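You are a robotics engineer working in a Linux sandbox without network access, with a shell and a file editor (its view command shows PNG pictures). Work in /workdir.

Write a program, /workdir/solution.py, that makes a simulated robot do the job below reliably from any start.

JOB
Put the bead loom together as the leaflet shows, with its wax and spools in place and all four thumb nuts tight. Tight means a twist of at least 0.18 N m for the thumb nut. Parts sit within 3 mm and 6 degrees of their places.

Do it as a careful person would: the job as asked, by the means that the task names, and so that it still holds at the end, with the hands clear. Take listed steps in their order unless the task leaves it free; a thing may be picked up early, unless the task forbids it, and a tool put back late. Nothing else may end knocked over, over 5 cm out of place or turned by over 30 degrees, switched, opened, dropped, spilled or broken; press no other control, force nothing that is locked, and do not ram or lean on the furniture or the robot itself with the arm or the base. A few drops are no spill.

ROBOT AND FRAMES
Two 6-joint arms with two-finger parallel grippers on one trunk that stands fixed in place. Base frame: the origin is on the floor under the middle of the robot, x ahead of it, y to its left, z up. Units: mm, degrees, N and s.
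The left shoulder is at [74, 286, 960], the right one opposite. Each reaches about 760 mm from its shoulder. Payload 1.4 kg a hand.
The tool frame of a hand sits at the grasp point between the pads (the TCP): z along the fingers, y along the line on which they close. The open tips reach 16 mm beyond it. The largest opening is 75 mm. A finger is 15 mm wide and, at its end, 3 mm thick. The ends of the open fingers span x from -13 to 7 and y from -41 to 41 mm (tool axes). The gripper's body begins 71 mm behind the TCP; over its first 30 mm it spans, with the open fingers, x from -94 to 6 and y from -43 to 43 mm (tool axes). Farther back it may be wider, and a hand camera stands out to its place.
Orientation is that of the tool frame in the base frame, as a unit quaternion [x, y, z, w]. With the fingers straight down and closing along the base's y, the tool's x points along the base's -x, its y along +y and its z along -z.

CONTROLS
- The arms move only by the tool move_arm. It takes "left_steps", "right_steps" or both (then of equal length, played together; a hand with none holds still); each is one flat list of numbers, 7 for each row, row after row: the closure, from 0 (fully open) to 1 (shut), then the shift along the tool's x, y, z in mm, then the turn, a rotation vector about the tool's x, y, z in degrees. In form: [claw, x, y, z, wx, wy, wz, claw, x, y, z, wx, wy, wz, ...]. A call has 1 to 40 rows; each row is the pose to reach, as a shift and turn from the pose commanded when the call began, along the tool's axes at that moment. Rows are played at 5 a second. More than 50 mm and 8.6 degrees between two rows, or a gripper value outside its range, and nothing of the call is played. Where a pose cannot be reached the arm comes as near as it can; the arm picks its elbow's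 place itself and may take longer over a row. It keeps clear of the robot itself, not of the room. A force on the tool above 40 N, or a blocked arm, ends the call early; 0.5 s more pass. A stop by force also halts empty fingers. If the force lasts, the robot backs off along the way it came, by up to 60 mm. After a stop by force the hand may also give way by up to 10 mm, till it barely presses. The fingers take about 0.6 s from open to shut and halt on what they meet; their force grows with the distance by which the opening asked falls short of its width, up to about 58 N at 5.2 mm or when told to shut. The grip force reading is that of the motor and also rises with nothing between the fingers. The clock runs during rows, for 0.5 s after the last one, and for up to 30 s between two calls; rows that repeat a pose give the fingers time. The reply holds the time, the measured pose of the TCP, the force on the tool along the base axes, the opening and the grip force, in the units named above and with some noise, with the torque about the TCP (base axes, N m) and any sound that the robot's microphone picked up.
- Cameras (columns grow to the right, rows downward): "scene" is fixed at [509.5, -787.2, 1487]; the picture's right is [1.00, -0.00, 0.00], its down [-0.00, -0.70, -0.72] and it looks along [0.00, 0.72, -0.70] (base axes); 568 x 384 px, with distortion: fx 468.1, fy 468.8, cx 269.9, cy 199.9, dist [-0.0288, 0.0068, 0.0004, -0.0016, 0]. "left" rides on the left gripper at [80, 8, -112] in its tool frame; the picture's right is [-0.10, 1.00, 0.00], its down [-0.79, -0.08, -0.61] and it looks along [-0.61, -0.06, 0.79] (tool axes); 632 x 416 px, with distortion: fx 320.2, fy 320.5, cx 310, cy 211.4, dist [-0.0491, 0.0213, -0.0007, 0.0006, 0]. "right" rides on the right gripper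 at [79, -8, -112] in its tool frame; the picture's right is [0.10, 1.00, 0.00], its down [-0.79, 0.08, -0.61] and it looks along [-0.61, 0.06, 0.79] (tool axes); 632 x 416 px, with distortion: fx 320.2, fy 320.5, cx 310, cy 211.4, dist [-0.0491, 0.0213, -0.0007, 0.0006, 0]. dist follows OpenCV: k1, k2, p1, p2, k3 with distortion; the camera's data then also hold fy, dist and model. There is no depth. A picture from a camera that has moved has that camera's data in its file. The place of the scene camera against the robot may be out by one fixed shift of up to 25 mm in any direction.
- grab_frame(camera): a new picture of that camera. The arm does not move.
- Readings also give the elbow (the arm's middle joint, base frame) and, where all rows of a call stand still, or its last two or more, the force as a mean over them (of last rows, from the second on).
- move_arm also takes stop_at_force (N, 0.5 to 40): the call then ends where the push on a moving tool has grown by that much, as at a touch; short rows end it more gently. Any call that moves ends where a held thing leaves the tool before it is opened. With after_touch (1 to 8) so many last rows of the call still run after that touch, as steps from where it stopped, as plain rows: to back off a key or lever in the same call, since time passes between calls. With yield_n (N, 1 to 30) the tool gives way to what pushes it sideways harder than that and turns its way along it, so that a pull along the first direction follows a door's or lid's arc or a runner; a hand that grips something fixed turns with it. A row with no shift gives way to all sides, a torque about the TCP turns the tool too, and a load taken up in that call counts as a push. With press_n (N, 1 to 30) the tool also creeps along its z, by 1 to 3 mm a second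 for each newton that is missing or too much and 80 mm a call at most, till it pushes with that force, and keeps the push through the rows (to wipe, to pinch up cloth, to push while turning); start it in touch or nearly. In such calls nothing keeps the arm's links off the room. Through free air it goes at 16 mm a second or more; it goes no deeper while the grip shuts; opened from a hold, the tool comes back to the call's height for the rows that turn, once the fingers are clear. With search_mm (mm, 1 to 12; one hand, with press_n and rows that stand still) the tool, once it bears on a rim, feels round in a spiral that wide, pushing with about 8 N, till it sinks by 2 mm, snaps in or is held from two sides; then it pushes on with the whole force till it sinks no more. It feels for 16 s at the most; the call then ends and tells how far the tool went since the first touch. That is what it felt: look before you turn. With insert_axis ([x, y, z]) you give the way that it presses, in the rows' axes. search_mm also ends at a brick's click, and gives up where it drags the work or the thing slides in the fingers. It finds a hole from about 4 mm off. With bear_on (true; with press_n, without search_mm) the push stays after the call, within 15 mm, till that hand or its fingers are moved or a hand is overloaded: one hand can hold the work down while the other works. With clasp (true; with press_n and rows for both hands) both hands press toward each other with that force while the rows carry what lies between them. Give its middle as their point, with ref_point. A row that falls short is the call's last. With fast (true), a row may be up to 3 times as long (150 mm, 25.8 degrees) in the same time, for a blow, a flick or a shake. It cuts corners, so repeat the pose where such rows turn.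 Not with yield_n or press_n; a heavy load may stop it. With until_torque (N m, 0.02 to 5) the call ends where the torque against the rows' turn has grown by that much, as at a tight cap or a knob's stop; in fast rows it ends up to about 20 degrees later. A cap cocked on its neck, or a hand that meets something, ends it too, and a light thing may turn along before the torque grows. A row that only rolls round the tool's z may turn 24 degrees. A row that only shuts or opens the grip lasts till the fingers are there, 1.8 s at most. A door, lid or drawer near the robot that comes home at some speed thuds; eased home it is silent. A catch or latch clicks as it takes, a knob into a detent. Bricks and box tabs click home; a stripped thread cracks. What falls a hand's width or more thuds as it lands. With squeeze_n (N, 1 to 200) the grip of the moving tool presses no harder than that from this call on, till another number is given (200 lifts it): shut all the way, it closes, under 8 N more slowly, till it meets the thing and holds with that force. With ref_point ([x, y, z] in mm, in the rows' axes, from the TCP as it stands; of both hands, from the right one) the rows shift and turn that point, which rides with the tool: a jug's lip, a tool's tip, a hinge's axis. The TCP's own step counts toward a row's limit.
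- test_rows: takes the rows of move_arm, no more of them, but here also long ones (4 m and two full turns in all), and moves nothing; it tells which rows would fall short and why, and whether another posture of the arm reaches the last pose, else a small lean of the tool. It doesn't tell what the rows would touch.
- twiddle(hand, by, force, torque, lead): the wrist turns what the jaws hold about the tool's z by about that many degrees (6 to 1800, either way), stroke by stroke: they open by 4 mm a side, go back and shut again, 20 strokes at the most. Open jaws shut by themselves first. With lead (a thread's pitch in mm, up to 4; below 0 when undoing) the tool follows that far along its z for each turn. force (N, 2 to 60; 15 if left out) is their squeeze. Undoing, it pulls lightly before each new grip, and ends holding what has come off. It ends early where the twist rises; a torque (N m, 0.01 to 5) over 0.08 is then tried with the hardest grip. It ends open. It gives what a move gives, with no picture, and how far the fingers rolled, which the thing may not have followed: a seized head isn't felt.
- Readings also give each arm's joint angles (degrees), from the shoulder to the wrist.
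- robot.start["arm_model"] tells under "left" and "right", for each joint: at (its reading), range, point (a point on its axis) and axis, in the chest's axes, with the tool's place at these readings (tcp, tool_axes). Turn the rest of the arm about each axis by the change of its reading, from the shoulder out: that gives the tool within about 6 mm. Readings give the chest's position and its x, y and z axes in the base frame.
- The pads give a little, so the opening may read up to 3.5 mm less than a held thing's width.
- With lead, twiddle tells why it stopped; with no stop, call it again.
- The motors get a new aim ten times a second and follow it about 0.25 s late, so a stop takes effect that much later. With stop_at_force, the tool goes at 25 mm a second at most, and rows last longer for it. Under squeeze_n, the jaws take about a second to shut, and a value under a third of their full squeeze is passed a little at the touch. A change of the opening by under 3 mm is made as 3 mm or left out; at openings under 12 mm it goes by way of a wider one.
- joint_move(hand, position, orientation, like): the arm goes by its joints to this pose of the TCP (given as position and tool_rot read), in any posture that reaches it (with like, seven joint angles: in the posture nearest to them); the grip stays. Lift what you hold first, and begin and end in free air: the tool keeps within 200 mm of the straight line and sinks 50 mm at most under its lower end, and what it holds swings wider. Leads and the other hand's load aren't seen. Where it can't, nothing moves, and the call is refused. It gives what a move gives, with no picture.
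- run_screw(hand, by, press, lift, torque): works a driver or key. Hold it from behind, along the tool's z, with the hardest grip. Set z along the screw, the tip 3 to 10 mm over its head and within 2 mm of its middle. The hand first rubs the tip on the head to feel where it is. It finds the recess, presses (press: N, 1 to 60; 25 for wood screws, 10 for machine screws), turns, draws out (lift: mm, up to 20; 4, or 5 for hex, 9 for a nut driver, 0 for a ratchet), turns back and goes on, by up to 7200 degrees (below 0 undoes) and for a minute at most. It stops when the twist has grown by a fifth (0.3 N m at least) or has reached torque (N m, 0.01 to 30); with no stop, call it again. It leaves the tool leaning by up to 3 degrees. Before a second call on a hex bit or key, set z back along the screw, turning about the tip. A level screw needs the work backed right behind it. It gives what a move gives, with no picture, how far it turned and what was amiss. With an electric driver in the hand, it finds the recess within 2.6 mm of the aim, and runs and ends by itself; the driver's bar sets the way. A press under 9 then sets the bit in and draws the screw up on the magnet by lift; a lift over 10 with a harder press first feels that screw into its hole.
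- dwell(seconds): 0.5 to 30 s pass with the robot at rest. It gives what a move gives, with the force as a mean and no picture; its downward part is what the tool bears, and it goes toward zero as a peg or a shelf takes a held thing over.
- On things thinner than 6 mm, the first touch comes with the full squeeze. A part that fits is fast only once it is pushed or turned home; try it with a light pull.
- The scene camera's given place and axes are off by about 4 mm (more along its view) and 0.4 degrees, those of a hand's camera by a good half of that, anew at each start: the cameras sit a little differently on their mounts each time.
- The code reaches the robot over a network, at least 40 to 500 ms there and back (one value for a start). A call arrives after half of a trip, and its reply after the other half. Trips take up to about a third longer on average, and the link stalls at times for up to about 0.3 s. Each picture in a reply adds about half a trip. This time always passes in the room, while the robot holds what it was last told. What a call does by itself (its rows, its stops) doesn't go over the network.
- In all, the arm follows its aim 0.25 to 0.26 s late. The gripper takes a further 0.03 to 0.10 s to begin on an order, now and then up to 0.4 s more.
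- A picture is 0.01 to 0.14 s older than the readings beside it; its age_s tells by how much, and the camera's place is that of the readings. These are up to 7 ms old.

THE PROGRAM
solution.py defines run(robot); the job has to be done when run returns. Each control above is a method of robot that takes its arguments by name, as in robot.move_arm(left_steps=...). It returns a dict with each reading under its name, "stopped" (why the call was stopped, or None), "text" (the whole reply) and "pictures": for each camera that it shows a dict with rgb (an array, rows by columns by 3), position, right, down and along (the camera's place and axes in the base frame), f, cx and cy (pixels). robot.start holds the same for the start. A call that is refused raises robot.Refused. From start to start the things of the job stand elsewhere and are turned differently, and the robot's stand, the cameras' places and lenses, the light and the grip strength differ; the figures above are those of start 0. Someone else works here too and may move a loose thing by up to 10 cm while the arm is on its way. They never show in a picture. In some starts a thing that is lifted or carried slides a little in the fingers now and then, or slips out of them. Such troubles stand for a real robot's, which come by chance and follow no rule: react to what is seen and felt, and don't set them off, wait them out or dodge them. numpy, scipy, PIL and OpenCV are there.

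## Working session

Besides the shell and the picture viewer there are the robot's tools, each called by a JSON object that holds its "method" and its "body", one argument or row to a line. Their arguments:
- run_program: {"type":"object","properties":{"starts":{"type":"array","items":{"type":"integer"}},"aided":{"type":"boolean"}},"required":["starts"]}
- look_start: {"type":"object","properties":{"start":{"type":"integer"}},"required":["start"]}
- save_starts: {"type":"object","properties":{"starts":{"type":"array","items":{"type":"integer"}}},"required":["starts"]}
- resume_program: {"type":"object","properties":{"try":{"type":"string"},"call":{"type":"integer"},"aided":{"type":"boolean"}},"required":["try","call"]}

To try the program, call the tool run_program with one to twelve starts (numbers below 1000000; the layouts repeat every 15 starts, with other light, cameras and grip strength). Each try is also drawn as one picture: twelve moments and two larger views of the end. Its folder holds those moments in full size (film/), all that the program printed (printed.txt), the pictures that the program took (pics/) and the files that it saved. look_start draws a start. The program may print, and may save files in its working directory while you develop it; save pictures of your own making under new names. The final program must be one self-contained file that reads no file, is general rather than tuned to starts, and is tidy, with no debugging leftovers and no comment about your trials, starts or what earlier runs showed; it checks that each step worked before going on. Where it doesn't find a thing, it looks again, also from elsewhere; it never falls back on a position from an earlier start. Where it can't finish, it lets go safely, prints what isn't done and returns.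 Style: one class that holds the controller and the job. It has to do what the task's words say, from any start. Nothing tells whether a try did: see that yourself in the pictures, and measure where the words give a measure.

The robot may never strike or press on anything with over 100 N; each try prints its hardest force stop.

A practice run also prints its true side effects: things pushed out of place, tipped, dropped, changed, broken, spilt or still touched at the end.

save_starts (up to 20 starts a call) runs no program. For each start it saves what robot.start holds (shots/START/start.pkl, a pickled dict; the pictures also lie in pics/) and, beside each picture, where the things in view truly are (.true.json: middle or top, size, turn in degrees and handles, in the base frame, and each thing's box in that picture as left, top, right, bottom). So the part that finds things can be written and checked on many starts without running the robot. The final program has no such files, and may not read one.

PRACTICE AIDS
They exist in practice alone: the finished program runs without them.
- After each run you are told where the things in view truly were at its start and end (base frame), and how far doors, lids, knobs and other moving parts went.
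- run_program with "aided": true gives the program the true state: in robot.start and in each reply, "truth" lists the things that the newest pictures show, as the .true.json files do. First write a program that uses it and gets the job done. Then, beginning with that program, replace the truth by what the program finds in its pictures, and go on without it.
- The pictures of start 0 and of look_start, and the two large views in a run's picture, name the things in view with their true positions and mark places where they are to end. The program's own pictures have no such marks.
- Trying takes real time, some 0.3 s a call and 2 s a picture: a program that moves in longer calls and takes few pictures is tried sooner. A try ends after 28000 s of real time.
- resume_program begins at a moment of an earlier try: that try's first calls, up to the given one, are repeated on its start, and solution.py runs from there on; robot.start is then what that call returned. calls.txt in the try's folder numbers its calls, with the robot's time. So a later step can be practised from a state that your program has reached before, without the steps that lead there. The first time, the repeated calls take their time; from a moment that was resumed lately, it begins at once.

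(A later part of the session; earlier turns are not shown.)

```bash
cd /workdir && head -c 29000 src/60_motion.py
```

```text
# ---------------------------------------------------------------------------------------- robot

STEPS = ("wax", "spool", "side", "roller", "comb", "nut")
ON_TABLE = [kind for kind in COUNTS if kind != "roller"]
SQUEEZE = dict(wax=18.0, spool=22.0, side=50.0, roller=35.0, comb=40.0, nut=30.0)
NUT_SQUEEZE, SEATED_TORQUE, TIGHT_TORQUE, LAST_STROKE = 46.0, 0.24, 0.26, 56.0
# A dying shake of the joints, which leaves each in the middle of its friction.
SHAKE = np.outer([1, -0.8, 0.6, -0.45, 0.3, -0.15, 0], [0.5, 0.5, -0.6, 1, 1, 1])
# Where to try next when a part doesn't find its way in: along the pads and across them.
WANDER = ((0, 0), (0, 0), (-2.5, 0), (2.5, 0), (0, 2), (0, -2), (-5, 0), (5, 0))


class Setback(Exception):
    """A step didn't go as planned; it may be tried again."""


class Deadlock(Exception):
    """Trying again is of no use."""


class LoomBuilder:
    """Holds the controller and the job."""

    def __init__(self, robot):
        self.robot, self.reply = robot, robot.start
        self.world = new_world(robot.start)
        self.aims = dict(self.world.read)
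        self.openings = dict.fromkeys(HANDS, FULL_OPENING)
        self.searches = dict.fromkeys(COUNTS, 0)

    # ------------------------------------------------------------------------------------ moving

    def play(self, hand, aims, openings=None, **options):
        """Moves through poses as the arm reads them; tells whether it came through without a stop."""
        aims = np.array(aims).reshape(-1, 4, 4)
        openings = np.broadcast_to(self.openings[hand] if openings is None else openings, len(aims))
        while len(aims):
            rows = np.c_[1 - openings / FULL_OPENING, untwist(inverse(self.aims[hand]) @ aims)][:40]
            count = np.argmax(np.append(np.linalg.norm(rows[:, 4:], axis=1) > 165, True))
            self.reply = self.robot.move_arm(**{hand + "_steps": rows[:count].ravel().tolist()}, **options)
            note_readings(self.world, self.reply)
            self.aims[hand], self.openings[hand] = aims[count - 1], openings[count - 1]
            if self.reply["stopped"] or "out of reach" in self.reply["text"]:
                self.aims[hand] = self.world.read[hand]
                return False
            aims, openings = aims[count:], openings[count:]
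        return True

    def grip(self, hand, opening, **options):
        self.play(hand, [self.aims[hand]] * 2, opening, **options)

    def grips(self, hand, kind):
        """Tells whether the fingers stand as far apart as when they hold such a part."""
        return abs(self.world.opening[hand] + 1 - grips_for(kind).width) < 4.5

    def held(self, hand):
        return next((part for part in self.world.parts if part.known and part.parent == hand), None)

    def travel(self, hand, goal, opening=None):
        """Takes the tool through free air to a true pose."""
        world, load = self.world, self.held(hand)
        opening = self.openings[hand] if opening is None else opening
        points = hand_points(max(opening, world.opening[hand]))
        if load:
            points = np.vstack([points, carry(inverse(where(world, hand)) @ where(world, load), part_points(load.kind))])
        corners = route(world, hand, height_maps(world), points, self.aims[hand], reading_for(world, hand, goal))
        if corners is None:
            raise Setback("there is no clear way for the hand")
        legs = [joint_path(world.arms[hand], leg, 42.0, 8.0) for leg in zip(corners, corners[1:])]
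        if not self.play(hand, np.concatenate([np.concatenate([leg, leg[-1:]]) for leg in legs])[:-1], opening):
            raise Setback("the arm was stopped on its way")

    def slide(self, hand, goal, step=12.0, shake=0.0):
        """Takes the tool straight to a true pose, and shakes it there if asked."""
        arm, aims = self.world.arms[hand], blend(self.aims[hand], reading_for(self.world, hand, goal), step)
        if shake:
            aims = np.concatenate([aims, forward(arm, joints_for(arm, aims[-1])[0] + shake * SHAKE)[0]])
        if not self.play(hand, aims):
            raise Setback("the arm was stopped")

    def settle(self, hand, goal):
        """Brings the tool to rest at a true pose in free air; what it then lacks is made up for from here on."""
        for _ in range(3):
            self.slide(hand, goal, shake=1.0)
            miss = untwist(inverse(self.aims[hand]) @ self.world.read[hand])
            if np.linalg.norm(miss[:3]) > 4 and self.reply[hand + "_contact_force"][2] > 5:
                raise Setback("the hand bears on something")
            self.aims[hand] = self.aims[hand] @ twist(0.7 * miss)
            if np.linalg.norm(miss[:3]) < 3.5 and np.linalg.norm(miss[3:]) < 1.2:
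                return

    def reach(self, hand, goal, leeway=1.5):
        """Takes the tool straight down to a true pose among the parts; where friction holds it off, it comes down anew."""
        self.slide(hand, goal, 8.0)
        for allowed in (leeway, 2.8, 3.5):
            miss = goal[:3, 3] - where(self.world, hand)[:3, 3]
            if np.linalg.norm(miss) > allowed:
                self.play(hand, shift(np.clip(0.85 * miss, -6, 6) + np.outer([6, 6, 0], Z)) @ self.aims[hand])

    def above(self, hand, goal, height):
        """The pose that far over the goal, or as far as the arm can."""
        raised = shift(np.linspace(height, 0, 12)[:, None] * Z) @ goal
        return raised[np.argmax(np.append(slack_at(self.world, hand, raised[:-1]) > 1.5, True))]

    def stance(self, hand, swivel, radius, height, lean):
        """A pose in free air, swivelled outwards from straight ahead as far as walls allow; it leans more if the wrist needs that."""
        world, yaws = self.world, (swivel - np.arange(0, 60, 5.0)) * (1 if hand == "left" else -1)
        tools = standing(*world.arms[hand].base[:2], yaws, height)[:, None] @ shift(radius * X) @ pointing(0, lean + np.arange(0, 30, 2.0))
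        tools = tools[:, np.argmax(slack_at(world, hand, tools[0]) > 3)]
        return tools[np.argmax(room(height_maps(world), tools, hand_points(FULL_OPENING)))]

    def park(self, hand):
        goal = self.stance(hand, 45, 250, 1000, 0)
        if np.linalg.norm(goal[:3, 3] - where(self.world, hand)[:3, 3]) > 40:
            self.travel(hand, goal)

    def make_way_for(self, hand):
        self.park(HANDS[1 - HANDS.index(hand)])

    # ------------------------------------------------------------------------------------ seeing

    def look(self, camera, kinds=(), picture=None):
        """Takes a picture, follows the known parts in it and looks for missed ones and those of the given kinds."""
        world = self.world
        view = prepare(world, picture or self.robot.grab_frame(camera=camera)["pictures"][camera], camera)
        if camera in world.unmounted and not self.held(camera) and fit_fingers(world, view, camera):
            world.unmounted.remove(camera)
        follow_parts(world, view)
        kinds = {*kinds, *(part.kind for part in world.parts if part.known and part.parent is None and part.fit and part.misses)}
        kinds = [kind for kind in kinds if camera != "scene" or not SHAPES[kind].round]
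        discover(world, view, kinds)
        for part in world.parts:
            if part.kind in kinds and part.kind in STEPS and part.misses and not part.known:
                recheck(world, view, part)
        map_table(world, view)
        return view

    def glance(self, hand, swivel, radius, height, kinds):
        self.make_way_for(hand)
        self.travel(hand, self.stance(hand, swivel, radius, height, -4), SHUT)
        self.look(hand, kinds)

    def look_over(self, kinds):
        """Looks at the whole table, with the arms out of the way."""
        for hand in HANDS:
            self.park(hand)
        self.look("scene", kinds)

    def survey(self):
        """Looks for the parts from over the table."""
        world = self.world
        for hand, swivels in (("left", (-45, -15, 20)), ("right", (-40, 0, 35))):
            for swivel in swivels:
                with suppress(Setback):
                    self.glance(hand, swivel, 290, 975, ON_TABLE)
        self.look_over(ON_TABLE)
        for kind in ("bed", "rest"):
            self.search(kind, lambda: getattr(world, kind).known)
        for roller, slot in zip([part for part in world.parts if part.kind == "roller"], REST_SLOTS):
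            set_part(world, roller, world.rest, slot, [3, 0.7, 0.5, 0, 0.3, 0.5])

    def look_at(self, hand, point, roll, kinds):
        """Looks at a point from as steeply above as the arm can, with the point beside the fingers in the picture."""
        world, arm = self.world, self.world.arms[hand]
        aim = world.mounts[hand][:3, 3] + 310 * unit(np.array([-0.35, 0.0, 1.0]))
        yaw = np.degrees(np.arctan2(*(point - arm.base)[1::-1]))
        tools = shift(point) @ pointing(yaw, np.arange(-12, 46, 2.0), roll) @ shift(-aim)
        tools = tools[(slack_at(world, hand, tools) > 6) & (room(height_maps(world), tools, hand_points(SHUT)) == len(MARGINS))]
        if not len(tools):
            raise Setback("the hand can't get there to look")
        self.make_way_for(hand)
        self.travel(hand, tools[0], SHUT)
        self.look(hand, kinds)

    def search(self, kind, found):
        """Looks for a kind of part from one place after another, first where one was lost."""
        if found():
            return
        world, roll = self.world, (0, 50, -50)[self.searches[kind] % 3]
        lost = [where(world, part)[:2, 3] for part in world.parts if part.kind == kind and not part.known and part.misses]
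        spots = [np.array([x, y]) for x in (300.0, 470.0, 640.0) for y in (-90, 90, -270, 270, -450, 450, -630, 630)]
        spots = [spot for spot in spots if np.count_nonzero(np.abs(GROUND[world.bare][:, :2] - spot).max(axis=1) < 90) > 12]
        if lost:
            spots = lost + sorted(spots, key=lambda spot: np.linalg.norm(spot - lost[0]))
        for number, spot in enumerate(spots):
            empty = [hand for hand in HANDS if not self.held(hand)]
            for hand in sorted(empty, key=lambda hand: np.linalg.norm(world.arms[hand].base[:2] - spot))[:2 if number < 5 else 1]:
                with suppress(Setback):
                    self.look_at(hand, np.append(spot, TABLE), roll, [kind])
                if found():
                    return
        self.searches[kind] += 1
        self.look_over([kind])
        if not found():
            raise (Setback if self.searches[kind] < 3 else Deadlock)(f"a {kind} can't be found")

    def confirm_bed(self):
        """Tells whether the last picture showed the bed where it should be; if not, finds it anew."""
        bed = self.world.bed
        if not bed.fit or bed.fit.count < 80 or bed.fit.support > 0.36:
            return True
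        lose(self.world, bed)
        self.look_over(["bed"])
        self.search("bed", lambda: bed.known)
        return False

    def watch_load(self, move):
        """Makes sure that the part is still in the hand, and measures how it sits there."""
        if not self.grips(move.hand, move.part.kind):
            lose(self.world, move.part)
            raise Setback(f"the {move.part.kind} isn't in the hand")
        self.look(move.hand)

    # --------------------------------------------------------------------------- taking and placing

    def approach(self, move):
        """Brings the fingers down to the part, looking twice on the way; returns the pose that they were to take."""
        world, hand, part = self.world, move.hand, move.part
        planned, clear = where(world, part) @ move.take, max(part.model.body[3], 14.0)
        self.make_way_for(hand)
        self.travel(hand, self.above(hand, planned, clear + 45), move.opening)
        for height in (clear + 8, None):
            loosen(world, part, on_table(2.0, 0.1 if part.model.round else 1.5))
            self.look(hand, [part.kind] if part.parent is None else [])
            if part.misses:
                lose(world, part)
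                raise Setback(f"the {part.kind} isn't where it was")
            goal = where(world, part) @ move.take
            change = untwist(inverse(planned) @ goal)
            if np.linalg.norm(change[:3]) > 15 or np.linalg.norm(change[3:]) > 8:
                raise Setback(f"the {part.kind} stands elsewhere")
            if height:
                self.settle(hand, self.above(hand, goal, height))
        self.reach(hand, goal)
        return goal

    def drag(self, move):
        """Draws the part along the table and looks where it has got to."""
        world, hand, part = self.world, move.hand, move.part
        self.approach(move)
        lose(world, part, move.place)
        self.slide(hand, move.place @ move.take, 7.0)
        self.slide(hand, self.above(hand, move.place @ move.take, 50))
        self.search(part.kind, lambda: part.known)

    def take(self, move):
        """Grips the part and lifts it clear."""
        world, hand, part = self.world, move.hand, move.part
        goal = self.approach(move)
        miss = untwist(inverse(where(world, hand)) @ goal) * [1, 0, 1, 0, 1, 0]
        self.grip(hand, 0.0, squeeze_n=SQUEEZE[part.kind])
        askew = abs(move.take[0, 1]) if part.kind == "comb" else 0.0
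        set_part(world, part, hand, twist(miss) @ inverse(move.grip), [1.0 + 10 * askew, 0.5, 1.0, 1.5, 1.0, 1.0])
        self.lift(hand, part)
        self.watch_load(move)

    def lift(self, hand, part):
        """Raises a gripped part; one that reaches under the arms' platform is first drawn out sideways."""
        tool = where(self.world, hand)
        covered = PLATFORM_TOP[:, 0].max() + 12 - carry(where(self.world, part), part.model.corners)[:, 0].min()
        if covered > 0:
            across = tool[:3, 1] * [1, 1, 0] / tool[0, 1] if abs(tool[0, 1]) > 0.6 else X
            self.slide(hand, shift(18 * Z) @ tool, 6.0)
            tool = shift(covered * across) @ tool
            self.slide(hand, shift(18 * Z) @ tool, 8.0)
        self.slide(hand, self.above(hand, tool, max(part.model.body[3], 14.0) + 30), 10.0)

    def tool_for(self, move, height=0.0):
        """The tool's pose that holds the part, as it now sits in the hand, this far over its place."""
        world = self.world
        tools = alike_tools(move.part.kind, inverse(where(world, move.hand)) @ where(world, move.part))
        tool = tools[np.argmax(np.einsum("nij,ij->n", tools[:, :3, :3], move.put[:3, :3]))]
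        return shift(height * Z) @ where(world, move.parent) @ move.place @ tool

    def departure(self, move):
        return departure(move.part.kind, inverse(where(self.world, move.parent) @ move.place) @ where(self.world, move.part))

    def check_hold(self, move):
        """Makes sure that the hand can still set the part in its place, however it has slid in the fingers."""
        world, tool = self.world, self.tool_for(move)
        slid = untwist(inverse(where(world, move.parent) @ move.place @ move.put) @ tool)
        if np.abs(slid).max() > 5 and np.isinf(effort(world, move.hand, height_maps(world), tool, hand_points(move.width + 7), 20)):
            raise Setback(f"the {move.part.kind} has slid too far in the fingers")

    def bring(self, move):
        """Carries the part over its place and lowers it all the way; where it stands on a rim, tries again a little aside."""
        entry = ENTRY[move.part.kind] if move.parent else 0.0
        closing = unit((move.place @ move.put)[:3, 1] * [1, 1, 0])
        for along, across in WANDER:
            aim = Record(**{**vars(move), "place": shift(along * np.cross(closing, Z) + across * closing) @ move.place})
            if self.hover(aim, entry):
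                if self.lower(aim, entry) or move.parent is None:
                    return
                self.slide(move.hand, self.above(move.hand, where(self.world, move.hand), entry + 20 - self.departure(aim)[1]), 6.0)
        raise Setback(f"the {move.part.kind} doesn't go into its place")

    def hover(self, move, entry):
        """Brings the part to rest just over its way in; tells whether the bed stood where it was believed to."""
        world, hand = self.world, move.hand
        self.check_hold(move)
        high = self.above(hand, self.tool_for(move), entry + 28)
        if np.linalg.norm((high - where(world, hand))[:2, 3]) > 15:
            self.travel(hand, high)
        loosen(world, world.bed, on_table(1.0, 0.3))
        self.watch_load(move)
        if not self.confirm_bed() or np.linalg.norm((self.tool_for(move) - high)[:2, 3]) > 25:
            return False
        for _ in range(3):
            self.check_hold(move)
            self.settle(hand, self.above(hand, self.tool_for(move), entry + 12))
            self.watch_load(move)
            if self.departure(move)[0] < 2.5:
                break
        return True

    def lower(self, move, entry):
        """Lets the part down under a light push, steering and shaking it in; tells whether it came home."""
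        world, trim, lowest, stalls = self.world, np.zeros(3), np.inf, 0
        while True:
            miss = (where(world, move.part) - where(world, move.parent) @ move.place)[:3, 3]
            height, aside, entered = miss[2], miss * [1, 1, 0], miss[2] < entry - 3
            lowest, stalls = (height, 0) if height < lowest - 1.5 else (lowest, stalls + 1)
            if height < 1.2 or (stalls > 1 and height < np.clip(entry / 2, 3, 4)):
                return True
            if stalls > (7 if entered else 2):
                return False
            if not entered or (stalls and np.linalg.norm(aside) > 1.5):
                trim = np.clip(trim - 0.7 * aside, -6, 6)
            level = max(height - (15 if entered else 7.5 + stalls / 2), -4.5 - stalls)
            self.slide(move.hand, shift(trim) @ self.tool_for(move, level), 3.5, 0.8 + stalls / 8 if stalls else 0.0)
            if stalls % 2:
                loosen(world, world.bed, on_table(0.5, 0.2))
                self.watch_load(move)

    def release(self, move):
        """Lets go, backs off and checks that the part sits where it should."""
        world, hand, part = self.world, move.hand, move.part
        self.grip(hand, move.width + 9)
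        hand_over(world, part, move.parent)
        loosen(world, part, [1, 1, 1, 2, 2, 1])
        loosen(world, world.bed, on_table(1.0, 0.5))
        self.slide(hand, self.above(hand, where(world, hand), max(part.model.body[3], 14.0) + 25), 12.0)
        self.look(hand)
        if move.parent is None:
            return
        for roll in (0, 60, -60):
            sideways, upwards, angle = self.departure(move)
            if part.seen and sideways < 6 and upwards < 3 and angle < 6:
                return fit_in(world, part, move.place)
            loosen(world, part, [1.5, 1.5, 1.5, 3, 3, 2])
            with suppress(Setback):
                self.look_at(hand, where(world, part)[:3, 3], roll, [])
        hand_over(world, part, None)
        raise Setback(f"the {part.kind} doesn't sit in its place")

    def set_aside(self, hand):
        """Puts what the hand holds on a free spot of the table."""
        world, part = self.world, self.held(hand)
        width, maps = grips_for(part.kind).width, height_maps(world)
        tools = alike_tools(part.kind, inverse(where(world, hand)) @ where(world, part))
        tools, spots = tools[::1 + len(tools) // 24], free_spots(world, part.kind, maps, 40)
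        costs = effort(world, hand, maps, spots[:, None] @ tools, hand_points(width + 9), 25)
        if not np.isfinite(costs).any():
            raise Setback(f"there is no free spot for the {part.kind}")
        spot, tool = np.unravel_index(np.argmin(costs), costs.shape)
        move = Record(hand=hand, part=part, parent=None, place=spots[spot], put=tools[tool], width=width)
        self.bring(move)
        self.release(move)

    def recover(self):
        """After a setback: raises the hands and empties them."""
        world = self.world
        for hand in HANDS:
            load = self.held(hand)
            if load and not self.grips(hand, load.kind):
                lose(world, load)
            if not self.held(hand) and self.openings[hand] == 0:
                self.grip(hand, min(world.opening[hand] + 12, FULL_OPENING))
            tool = where(world, hand)
            if tool[2, 3] < TABLE + 150:
                self.settle(hand, self.above(hand, tool, TABLE + 160 - tool[2, 3]))
            if self.held(hand):
                self.set_aside(hand)

    # ---------------------------------------------------------------------------------- thumb nuts

    def stroke(self, hand, nut, tools, squeeze, last):
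        """Grips a nut, turns it along the tool poses and swings the open fingers back.

        A running stroke ends where the twist rises; a last stroke goes on while the fingers slip.
        Tells whether the nut resisted.
        """
        world = self.world
        loosen(world, world.bed, on_table(0.7, 0.4))
        loosen(world, nut, [0, 0, 0.3, 0, 0, 0])
        self.look(hand)
        tools = shift(-1.5 * Z) @ where(world, nut) @ (tools[:int(LAST_STROKE / STROKE_STEP) + 1] if last else tools)
        self.reach(hand, tools[0], 2.8)
        self.grip(hand, 0.0, squeeze_n=squeeze)
        rows, resisted = reading_for(world, hand, shift(-Z) @ tools[:0:-2 if last else -4][::-1]), False
        if self.grips(hand, "nut"):
            through = self.play(hand, rows) if last else self.play(hand, rows, until_torque=SEATED_TORQUE, fast=True)
            resisted = through and self.reply[hand + "_wrist_torque"][2] > TIGHT_TORQUE if last else not through
        done = np.argmax(np.einsum("nij,ij->n", tools[:, :3, :3], where(world, hand)[:3, :3]))
        resisted = resisted and self.grips(hand, "nut")
        nut.turned += done * STROKE_STEP * self.grips(hand, "nut")
        nut.base[2, 3] = seats("nut")[0][2, 3] - min(nut.turned / 360 * NUT_PITCH, NUT_TRAVEL)
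        back = reading_for(world, hand, shift(6 * Z) @ tools[:done + 1:6][::-1])
        if not self.play(hand, [self.aims[hand], *back], NUT_OPENING, fast=True):
            raise Setback("the hand was stopped at a nut")
        return resisted

    def tighten(self, nut):
        """Runs a nut down its stud and draws it tight; both the count of its turns and the twist have to show that."""
        world, full = self.world, 360 * NUT_TRAVEL / NUT_PITCH
        seat = standing(*nut.base[:2, 3], 0, seats("nut")[0][2, 3] - NUT_TRAVEL)
        plan = strokes_for(world, height_maps(world, nut), where(world, world.bed) @ seat)
        hand, span, resisted = plan.hand, (len(plan.tools) - 1) * STROKE_STEP, 0
        if span < 36:
            raise Setback("a nut can't be reached for turning")
        self.make_way_for(hand)
        self.travel(hand, self.above(hand, where(world, nut) @ plan.tools[0], 30), NUT_OPENING)
        self.look(hand)
        if not self.confirm_bed():
            raise Setback("the bed stands elsewhere")
        self.settle(hand, self.above(hand, where(world, nut) @ plan.tools[0], 14))
        for number in range(10 + int(1.2 * max(full - nut.turned, 0) / span)):
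            overdue = nut.turned > full + 200
            last = resisted > 0 or (overdue and number % 2 == 1)
            resisted = resisted + 1 if self.stroke(hand, nut, plan.tools, 200.0 if overdue else NUT_SQUEEZE, last) else 0
            if last and resisted and (nut.turned > full + 20 or resisted > 3):
                fit_in(world, nut, seat)
                return self.slide(hand, self.above(hand, where(world, hand), 30))
        raise Setback("a nut doesn't come tight")

    # ------------------------------------------------------------------------------------ the job

    def advance(self, kind):
        """Does the next thing for this step of the leaflet; tells whether there was any."""
        world = self.world
        parts = [part for part in world.parts if part.kind == kind]
        slack = [part for part in parts if part.parent is world.bed]
        if not world.bed.known:
            self.search("bed", lambda: world.bed.known)
        elif slack:
            self.tighten(slack[0])
        elif parts and not any(part.known for part in parts):
            self.search(kind, lambda: any(part.known for part in parts))
        elif parts:
            move = plan_move(world, kind)
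            if not np.isfinite(move.cost):
                lose(world, move.part)
                raise Setback(f"a {kind} can't be reached")
            if move.grip is None:
                self.drag(move)
            else:
                self.take(move)
                self.bring(move)
                self.release(move)
        else:
            return False
        return True

    def persist(self, action, patience):
        """Repeats an action till it has nothing more to do, or has gone wrong too often."""
        setbacks, troubled = 0, False
        while True:
            try:
                if troubled:
                    self.recover()
                troubled = False
                if not action():
                    return
            except (Setback, self.robot.Refused) as setback:
                setbacks, troubled = setbacks + 1, True
                print(f"Setback: {setback}.")
                if setbacks > patience:
                    raise

    def undone(self):
        """What is still missing from the loom."""
        world = self.world
        missing = [f"{len(free_seats(world, kind))} x {kind} not in place" for kind in STEPS if free_seats(world, kind)]
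        slack = sum(part.kind == "nut" for part in world.parts)
        return missing + [f"{slack} x nut not tight"] * (slack > 0)

    def build(self):
        for camera in ("scene", *HANDS):
            self.look(camera, ON_TABLE, self.robot.start["pictures"][camera])
        try:
            self.persist(self.survey, 3)
            for kind in STEPS:
                self.persist(lambda: self.advance(kind), 4 + 2 * COUNTS[kind])
        except (Setback, Deadlock, self.robot.Refused) as setback:
            print(f"Giving up: {setback}.")
        for action in (self.recover, lambda: self.park("left"), lambda: self.park("right")):
            try:
                action()
            except (Setback, self.robot.Refused) as setback:
                print(f"While withdrawing: {setback}.")
        print("Not done: " + "; ".join(self.undone()) + "." if self.undone() else "The loom is assembled.")


def run(robot):
    LoomBuilder(robot).build()
```

```bash
cd /workdir && ls dev && cat dev/build.sh dev/trace.py dev/full.py dev/noturn.py dev/resume.py dev/ed.py dev/brief.sh
```

```text
G.json
a1.py
base.py
brief.sh
build.sh
c1.py
d1.py
e1.py
e2.py
e3.py
e4.py
e5.py
e6.py
e7.py
e8.py
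ed.py
full.py
g1.py
g2.py
geo.py
h1.py
h2.py
h3.py
j1.py
j2.py
j3.py
j4.py
j5.py
k1.py
k10.py
k2.py
k3.py
k4.py
k5.py
k6.py
k7.py
k8.py
k9.py
kin.py
lay.py
lg.py
lib.py
m1.py
mont.py
n0.py
n1.py
noturn.py
p1.py
p2.py
p3.py
plot.py
probe.py
q1.py
q2.py
q3.py
q4.py
q5.py
q6.py
q7.py
q8.py
q9.py
r1.py
resume.py
s1.py
s2.py
show.py
t1.py
t2.py
tm.py
trace.py
vis.py
wrap.py
#!/bin/bash
# build.sh probe.py : sources + spy + probe -> solution.py
cd /workdir; cat src/*.py dev/wrap.py "$@" > solution.py; python3 -m py_compile solution.py && echo built


import functools, os
SHOW=dict(take=0,bring=0,release=0,lower=1,tighten=0,recover=0,set_aside=0,search=None,survey=0,glance=None)
def _sup(b): return ' '.join(f'{p.kind[:3]}{p.fit.support*100:.0f}{"" if p.seen else "!"}' for p in b.world.parts if p.fit and p.known)
def _truth(b,part):
    P=where(b.world,part)[:3,3]; T=b.robot.things(part.kind)
    return min(T,key=lambda t:np.linalg.norm(np.array(t[0][:2])-P[:2])) if T else None
def _n(b): return len(b.robot.log)-1+getattr(b,'n0',0)
def _rel(b,m):
    T=inverse(where(b.world,m.parent)@m.place)@where(b.world,m.part); k=m.part.kind
    return f'{T[:3,3].round(1)} a{departure(k,T)[2]:.1f}'
_last={}
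def TRACE(*a):
    if a[0]=='load': _last['load']=a[1:]
    elif a[0]=='align' and a[2]>max(a[1]+.08,.42): print('        align %.2f -> %.2f'%a[1:3],a[3].round(1),a[4])
class Traced(LoomBuilder):
    skip_turning=False; stop_after=None
    def say(s,*a): print(f'[{_n(s)} {s.robot.clock:.0f}s]',*a,flush=True)
    def checkpoint(s,name):
        pickle.dump({k:v for k,v in vars(s).items() if k not in('robot','reply')}|{'n0':_n(s)},open(f'ck_{_n(s)}.pkl','wb')); s.say('CHECKPOINT',name)
    def survey(s):
        if hasattr(s,'n0'): return
        super().survey(); s.say('SURVEY',[(p.kind,*where(s.world,p)[:2,3].round().astype(int).tolist()) for p in s.world.parts if p.known],'unknown',[p.kind for p in s.world.parts if not p.known])
    def advance(s,kind):
        if s.stop_after and STEPS.index(kind)>STEPS.index(s.stop_after): return False
        if free_seats(s.world,kind) or kind=='nut': s.checkpoint(kind)
        return super().advance(kind)
    def look(s,camera,kinds=(),picture=None):
        if picture is not None and hasattr(s,'n0'): return
        v=super().look(camera,kinds,picture)
        if not hasattr(s.robot,'beliefs'): s.robot.beliefs={}
        s.robot.beliefs[len(s.robot.log)-1]=(camera,camera_pose(s.world,camera),[(p.kind,where(s.world,p),p.seen,p.fit.support if p.fit else None) for p in s.world.parts if p.known])
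        return v
    def take(s,m):
        y=m.take[:3,1]
        s.say(f'TAKE {m.part.kind} {m.hand} cost {m.cost:.1f} lean {tilt(m.grip):.0f} grip {m.grip[:3,3].round()} askew {"" if m.part.model.round else np.degrees(np.arcsin(y[[0,2]])).round()} at {where(s.world,m.part)[:3,3].round()} -> {"seat" if m.parent else "SPOT"} {m.place[:2,3].round()} true',_truth(s,m.part))
        super().take(m); s.say('  taken, width',s.world.opening[m.hand],_truth(s,m.part))
    def drag(s,m):
        s.say(f'DRAG {m.hand} cost {m.cost:.1f} lean {tilt(m.take):.0f} at {where(s.world,m.part)[:3,3].round()} -> {m.place[:2,3].round()} joints',joints_for(s.world.arms[m.hand],where(s.world,m.part)@m.take)[0].round(),'true',_truth(s,m.part))
        super().drag(m); s.say('  dragged to',where(s.world,m.part)[:3,3].round(),heading(where(s.world,m.part)).round(),_truth(s,m.part))
    def reach(s,hand,goal,*a):
        n=_n(s); super().reach(hand,goal,*a)
        s.say('  reached in',_n(s)-n,_sup(s),'err',(where(s.world,hand)[:3,3]-goal[:3,3]).round(1),'elbow %.0f'%joints_for(s.world.arms[hand],s.world.read[hand])[0][2])
    def watch_load(s,m):
        super().watch_load(m); p=m.part
        s.say('    load',' '.join(f'{b:.2f}/{c}'+'*'*(a==_last['load'][1]) for a,b,c in _last['load'][0]) if p.fit else None,'' if p.seen else 'UNSEEN','in hand',untwist(m.grip@p.base@twist(s.world.mean[p.slot])).round(1) if hasattr(m,'grip') else '','rel',_rel(s,m),'bed',f'{s.world.bed.fit.support:.2f}' if s.world.bed.fit else None,_truth(s,p))
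    def settle(s,hand,goal):
        n=_n(s); super().settle(hand,goal)
        if _n(s)-n>1: s.say('      settled in',_n(s)-n,'F',s.reply[hand+'_contact_force'])
    def slide(s,hand,goal,step=12.0,shake=0.0):
        super().slide(hand,goal,step,shake)
        m=getattr(s,'lowering',None)
        if m: s.say('      down shake',shake,_rel(s,m),'F',s.reply[hand+'_contact_force'],_truth(s,m.part))
    def lower(s,m,e):
        s.lowering=m
        try: r=super().lower(m,e)
        finally: s.lowering=None
        if not r: s.say('  LOWER FAILED')
        return r
    def release(s,m):
        try: super().release(m)
        finally: s.say('  released',_sup(s),_truth(s,m.part),'bed',s.robot.things('bed'))
    def tighten(s,nut):
        s.say('TIGHTEN',_truth(s,nut)); s.turning=nut; y0=_truth(s,nut)
        try:
            super().tighten(nut)
            if s.skipped:
                w=s.world; nut.base=nut.base@shift(5*Z); w.bed.model=SHAPES['bed']
                for p in w.fitted: w.bed.model=joined(w.bed.model,p.model,p.base)
        finally:
            s.turning=0; s.look('scene'); y1=_truth(s,nut)
            s.say('  tightened',nut.turned,y1,'PAST SEAT',wrap(y0[1]-y1[1]) if y0 else None,'bed',s.robot.things('bed'))
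    def stroke(s,hand,nut,tools,squeeze,last):
        nut.strokes=getattr(nut,'strokes',0)+1
        s.skipped=s.skip_turning and len(tools)>52
        if s.skipped and nut.strokes>1: nut.turned=2300; return True
        return super().stroke(hand,nut,tools,squeeze,last)
    def play(s,hand,aims,openings=None,**o):
        r=super().play(hand,aims,openings,**o)
        if getattr(s,'turning',0) and s.openings[hand]==0 and 'squeeze_n' not in o: s.say(f'    stroke {hand} rows {len(aims)} {"run" if o else "LAST"} free {r} T',s.reply[hand+'_wrist_torque'],'F',s.reply[hand+'_contact_force'],'w',s.world.opening[hand],'z %.1f'%where(s.world,s.turning)[2,3],s.turning.turned,_truth(s,s.turning),s.robot.things('bed'))
        return r
def start_traced(robot,checkpoint=None,**flags):
    if checkpoint:
        b=Traced.__new__(Traced); vars(b).update(pickle.load(open(checkpoint,'rb'))); b.robot=robot; b.reply=robot.start; print('RESUMED',b.n0)
        w=b.world
        if not hasattr(w,'first_read'): w.first_read=dict(w.read); w.bare=np.pad(w.bare,((0,20),(20,20)))
        if not hasattr(w,'fitted'):
            w.fitted=[]
            for p in w.parts: p.turned=0.0
        for p in w.parts+w.fitted: p.model=SHAPES[p.kind]
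        w.parts+=w.fitted; w.fitted=[]
        for p in list(w.parts):
            if p.parent is w.bed: fit_in(w,p,p.base)
    else: b=Traced(robot)
    vars(b).update(flags); return b
def main(robot): start_traced(robot).build()
def main(robot): start_traced(robot,skip_turning=True).build()
def main(robot): start_traced(robot,'/workdir/runs/024_start17/ck_594.pkl',skip_turning=False).build()
def sub(f,a,b):
    f='/workdir/'+f; s=open(f).read(); assert s.count(a)==1,(f,a,s.count(a)); open(f,'w').write(s.replace(a,b))
def between(f,a,b,new):
    f='/workdir/'+f; s=open(f).read(); i=s.index(a); j=s.index(b,i+1); open(f,'w').write(s[:i]+new+s[j:])
G,S,M,F,P,O,T='src/10_geometry.py','src/20_shapes.py','src/30_matching.py','src/40_filter.py','src/50_planning.py','src/60_motion.py','dev/trace.py'
#!/bin/bash
# brief.sh RUN : the main lines of a trace
grep -E "TAKE|DRAG|dragged|released|Setback|Giving|FAILED|SURVEY|tightened|move_arm|While|Not done|assembled|real time|UNSEEN|Error|line " /workdir/runs/$1/trace.txt | cut -c1-${2:-190}
```

```bash
cd /workdir && cat dev/lib.py dev/show.py dev/lg.py dev/k9.py dev/p3.py; ls runs | tail -30
```

```text
import glob,pickle,json,sys,time
exec(compile(''.join(open(f).read() for f in sorted(glob.glob('/workdir/src/*.py'))),'/workdir/solution.py','exec'))
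np.set_printoptions(linewidth=200,suppress=True,precision=2)
KIND={'loom bed':'bed','thread wax':'wax','warp spool':'spool','loom side':'side','warp roller':'roller','comb bar':'comb','thumb nut':'nut','roller rest':'rest','leaflet':'leaflet'}
def true_pose(t):
    k=KIND[t['name']]; x,y,z=t['centre']
    return standing(x,y,t['yaw']+(90 if k in('comb','roller','rest') else 0), z-0.4 if k=='roller' else TABLE)
def layout(s):
    T={}
    for c in ['scene','left','right']:
        for t in json.load(open(f'/workdir/shots/{s}/pics/000_{c}.true.json'))['things']:
            T[(t['name'],tuple(t['centre']))]=t
    return [t for k,t in sorted(T.items())]
def start_of(s): return pickle.load(open(f'/workdir/shots/{s}/start.pkl','rb'))
def overlay(world,view,k=2):
    im=cv2.resize(view.rgb[:,:,::-1],None,fx=k,fy=k,interpolation=cv2.INTER_CUBIC)
    back=inverse(camera_pose(world,view.camera)); S=[(p.model,back@where(world,p)) for p in world.parts if p.known]
    for p in world.parts:
        if not p.known: continue
        _,px,_=visible_edges(view,p.model,back@where(world,p),S)
        for u in px: cv2.circle(im,tuple(np.round(((u+.5)*k-.5)*16).astype(int)),14,(0,255,0) if p.seen else (255,0,255),-1,cv2.LINE_AA,4)
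        if len(px): cv2.putText(im,p.kind+(' %.2f'%p.fit.support if p.fit else ''),tuple((px.min(0)*k).astype(int)),0,.45,(0,0,0),1,cv2.LINE_AA)
    return im
def sheet(ims,cols,sc=1,name='/workdir/v/a.png'):
    ims=[cv2.resize(i,None,fx=sc,fy=sc,interpolation=cv2.INTER_AREA) for i in ims]
    H=max(i.shape[0] for i in ims);W=max(i.shape[1] for i in ims)
    ims=[cv2.copyMakeBorder(i,0,H-i.shape[0],0,W-i.shape[1],0) for i in ims]
    while len(ims)%cols: ims.append(ims[0]*0)
    cv2.imwrite(name,np.vstack([np.hstack(ims[i:i+cols]) for i in range(0,len(ims),cols)]))
def compare(world,truth):
    """errors of known parts against the truth, after aligning on all matched parts"""
    T=[(KIND[t['name']],true_pose(t),t) for t in truth if t['name'] in KIND]; pairs=[]; extra=[]
    for p in world.parts:
        if not p.known: continue
        P=where(world,p)
        if p.kind=='leaflet': continue
        c=[(np.linalg.norm(B[:2,3]-P[:2,3]),i) for i,(k,B,t) in enumerate(T) if k==p.kind]
        if c and min(c)[0]<45: pairs.append((p,P,T[min(c)[1]][1],min(c)[1]))
        else: extra.append((p.kind,P[:2,3].round()))
    a=np.array([complex(*P[:2,3]) for _,P,_,_ in pairs]); b=np.array([complex(*B[:2,3]) for _,_,B,_ in pairs])
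    if len(a)>1:
        r=np.sum((b-b.mean())*np.conj(a-a.mean())); r/=abs(r); e=np.abs((a-a.mean())*r+b.mean()-b)
    else: e=np.zeros(len(a))
    miss=[k for i,(k,B,t) in enumerate(T) if i not in [q[3] for q in pairs] and k!='leaflet']
    return ' '.join(f'{p.kind}:{x:.1f}' for (p,*_),x in zip(pairs,e))+f' | missing {miss} extra {extra}'
"""show.py run call[,call..] [scale] [crop x0,y0,x1,y1] : pictures with the beliefs after each look"""
from lib import *
import os
def load_run(run):
    d=[x for x in sorted(glob.glob('/workdir/runs/*')) if os.path.basename(x).startswith(run)][0]
    log,bel=pickle.loads(b''.join(open(f,'rb').read() for f in sorted(glob.glob(d+'/log.pkl*'))))
    first=open((glob.glob(d+'/trace.txt')+[d+'/printed.txt'])[0]).read()
    import re
    m=re.search(r'RESUMED (\d+)',first); n0=int(m.group(1)) if m else 0
    return d,log,bel,n0
def picture(log,i,cam=None):
    name,k,r=log[i]; p=dict(r['pictures'][cam or k['camera']])
    if np.asarray(p['rgb']).ndim<3: p['rgb']=cv2.imdecode(p['rgb'],1)
    return p
def drawn(log,bel,i,k=2,draw=True):
    cam,C,parts=bel[i]; view=read_picture(picture(log,i,cam))
    im=cv2.resize(view.rgb[:,:,::-1],None,fx=k,fy=k,interpolation=cv2.INTER_CUBIC); back=inverse(C); S=[(SHAPES[p[0]],back@p[1]) for p in parts]
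    for kind,P,seen,sup in parts if draw else []:
        _,px,_=visible_edges(view,SHAPES[kind],back@P,S,5.0)
        for u in px: cv2.circle(im,tuple(np.round(((u+.5)*k-.5)*16).astype(int)),18,(0,255,0) if seen else (255,0,255),-1,cv2.LINE_AA,4)
        if len(px): cv2.putText(im,kind+(' %.2f'%sup if sup else ''),tuple(np.maximum(px.min(0)*k,12).astype(int)),0,.5,(0,0,0),1,cv2.LINE_AA)
    return im
if __name__=='__main__':
    d,log,bel,n0=load_run(sys.argv[1]); ims=[]
    k=float(sys.argv[3]) if len(sys.argv)>3 else 1.4
    for c in sys.argv[2].split(','):
        raw=c.endswith('r'); c=int(c.rstrip('r')); i=min(bel,key=lambda j:abs(j-(c-n0)+.1)); im=drawn(log,bel,i,k,not raw)
        if len(sys.argv)>4: x0,y0,x1,y1=[int(k*int(v)) for v in sys.argv[4].split(',')]; im=im[y0:y1,x0:x1].copy()
        cv2.putText(im,str(i+n0),(5,im.shape[0]-8),0,.7,(0,255,255),2); ims.append(im)
    sheet(ims,2 if len(ims)<=4 else 3)
"""lg.py run a b : calls a..b"""
from show import *
d,log,bel,n0=load_run(sys.argv[1])
for i in range(int(sys.argv[2])-n0,int(sys.argv[3])-n0+1):
    name,k,r=log[i]
    if name!='move_arm': print(i+n0,name,k); continue
    h='left' if 'left_steps' in k else 'right'; rows=np.array(k[h+'_steps']).reshape(-1,7)
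    T=pose(Rotation.from_quat(r[h+'_tool_rot']).as_matrix(),r[h+'_position'])
    print(i+n0,f"{r['clock']:.1f}",h[0],len(rows),rows[-1].round(1),{a:b for a,b in k.items() if 'steps' not in a},'pos',r[h+'_position'],'tilt %.0f'%tilt(T),'w',r[h+'_grip_width'],'gf',r[h+'_grasp_force'],'F',r[h+'_contact_force'],'J',np.delete(np.array(r[h+'_joint angles']),2).round(),r['stopped'] or '')
"""replay looks of a run from a checkpoint (no grips)"""
from show import *
import lib
d,log,bel,n0=load_run(sys.argv[1]); ck=int(sys.argv[2]); b=pickle.load(open(f'{d}/ck_{ck}.pkl','rb')); w=b['world']
def TRACE(*a):
    if a[0]=='align': print('        align %.2f -> %.2f'%a[1:3],a[3].round(1),a[4])
lib.TRACE=TRACE
ims=[]
for i in range(ck+1,int(sys.argv[3])+1):
    n,k,r=log[i-n0]
    if n!='grab_frame': note_readings(w,r); continue
    t=time.time(); v=prepare(w,picture(log,i-n0),k['camera']); follow_parts(w,v)
    print(i,[(p.kind,round(p.fit.support,2),p.fit.count,p.seen,p.misses,round(colour_fit(v,p.model,p.fit.pose).seen,2),round(colour_fit(v,p.model,p.fit.pose).own,2)) for p in w.parts if p.fit],'%.1fs'%(time.time()-t))
    v.rgb=v.rgb.copy(); v.rgb[v.blocked,2]=160; ims.append(overlay(w,v,1.4))
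sheet(ims[-4:],2)
from lib import *
def scene(s,seed=None):
    st=start_of(s); w=new_world(st); T=layout(s)
    free={k:[p for p in w.parts if p.kind==k] for k in COUNTS}
    for t in T:
        k=KIND.get(t['name'])
        if k and k!='leaflet' and free[k]: set_part(w,free[k].pop(0),None,true_pose(t),np.zeros(6))
    lf=[t for t in T if t['name']=='leaflet']
    if lf: set_part(w,w.leaflet,None,standing(*lf[0]['centre'][:2],lf[0]['yaw'])@shift([0,-67,0]),np.zeros(6))
    else:
        import os
        f=f'/workdir/v/leaflet_{s%15}.pkl'
        if not os.path.exists(f):
            w2=new_world(st)
            for c in ('scene',*HANDS):
                v=prepare(w2,st['pictures'][c],c); follow_parts(w2,v); discover(w2,v,['leaflet','bed'])
            pickle.dump(where(w2,w2.leaflet) if w2.leaflet.known else None,open(f,'wb'))
        L=pickle.load(open(f,'rb'))
        if L is not None: set_part(w,w.leaflet,None,L,np.zeros(6))
    for c in ('scene',*HANDS): map_table(w,prepare(w,st['pictures'][c],c))
    if seed is not None:
        r=np.random.default_rng(seed)
        for h in HANDS:
            sl=SLOTS[h]; w.mean[sl]=r.multivariate_normal(w.mean[sl],w.cov[sl,sl])
    return w
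def simulate(s,seed=None):
    w=scene(s,seed); t0=time.time(); print('== layout',s,'leaflet',w.leaflet.known,where(w,w.leaflet)[:2,3].round())
    for kind in ENTRY:
        out=[]
        for _ in range(8):
            if not free_seats(w,kind): break
            m=plan_move(w,kind); p=m.part
            if not np.isfinite(m.cost):
                out.append(f'STUCK {where(w,p)[:2,3].round()} take {[round(m.takes[h].costs.min(),1) for h in HANDS]} put {[round(m.puts[h].costs.min(),1) for h in HANDS]}'); m.parent=w.bed; m.place=free_seats(w,kind)[0]
            elif m.grip is None: out.append(f'DRAG {m.hand} c{m.cost:.1f} l{tilt(m.take):.0f} {where(w,p)[:2,3].round()}->{m.place[:2,3].round()} j{joints_for(w.arms[m.hand],where(w,p)@m.take)[0].round()}')
            else:
                y=m.take[:3,1]
                out.append(f'{m.hand[0]} c{m.cost:.1f} l{tilt(m.grip):.0f} o{m.grip[0,3]:.0f} e{joints_for(w.arms[m.hand],where(w,p)@m.take)[0][2]:.0f}'+(f' k{np.degrees(np.arcsin(y[2])):.0f} y{np.degrees(np.arcsin(y[0])):.0f}' if kind in('side','comb') else '')+('' if m.parent else f' SPOT{m.place[:2,3].round()}'))
            if m.parent is None: set_part(w,p,None,m.place,np.zeros(6)); continue
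            if kind=='nut':
                fit_in(w,p,m.place); seat=m.place@shift(-NUT_TRAVEL*Z)
                st=strokes_for(w,height_maps(w,p),where(w,w.bed)@seat); out[-1]+=f' [{st.hand} {len(st.tools)*4} l{tilt(st.tools[0]) if st.hand else 0:.0f}]'
                p.turned=1; fit_in(w,p,seat)
            else: fit_in(w,p,m.place)
        print('  ',kind,' | '.join(out),flush=True)
if __name__=='__main__':
    for s in sys.argv[1:] or map(str,range(15)):
        t=time.time(); simulate(*map(int,s.split(':'))); print('   time %.0f'%(time.time()-t))
015_start5
016_start5
016_start6
017_start5
018_start5
019_start5
020_start0
021_start0
022_start0
023_start14
023_start4
024_start16
024_start17
024_start18
024_start4
025_start17
026_start17
027_start16
027_start21
027_start22
027_start23
028_start20
028_start24
028_start25
028_start26
028_start27
028_start28
028_start29
028_start30
029_start25
```

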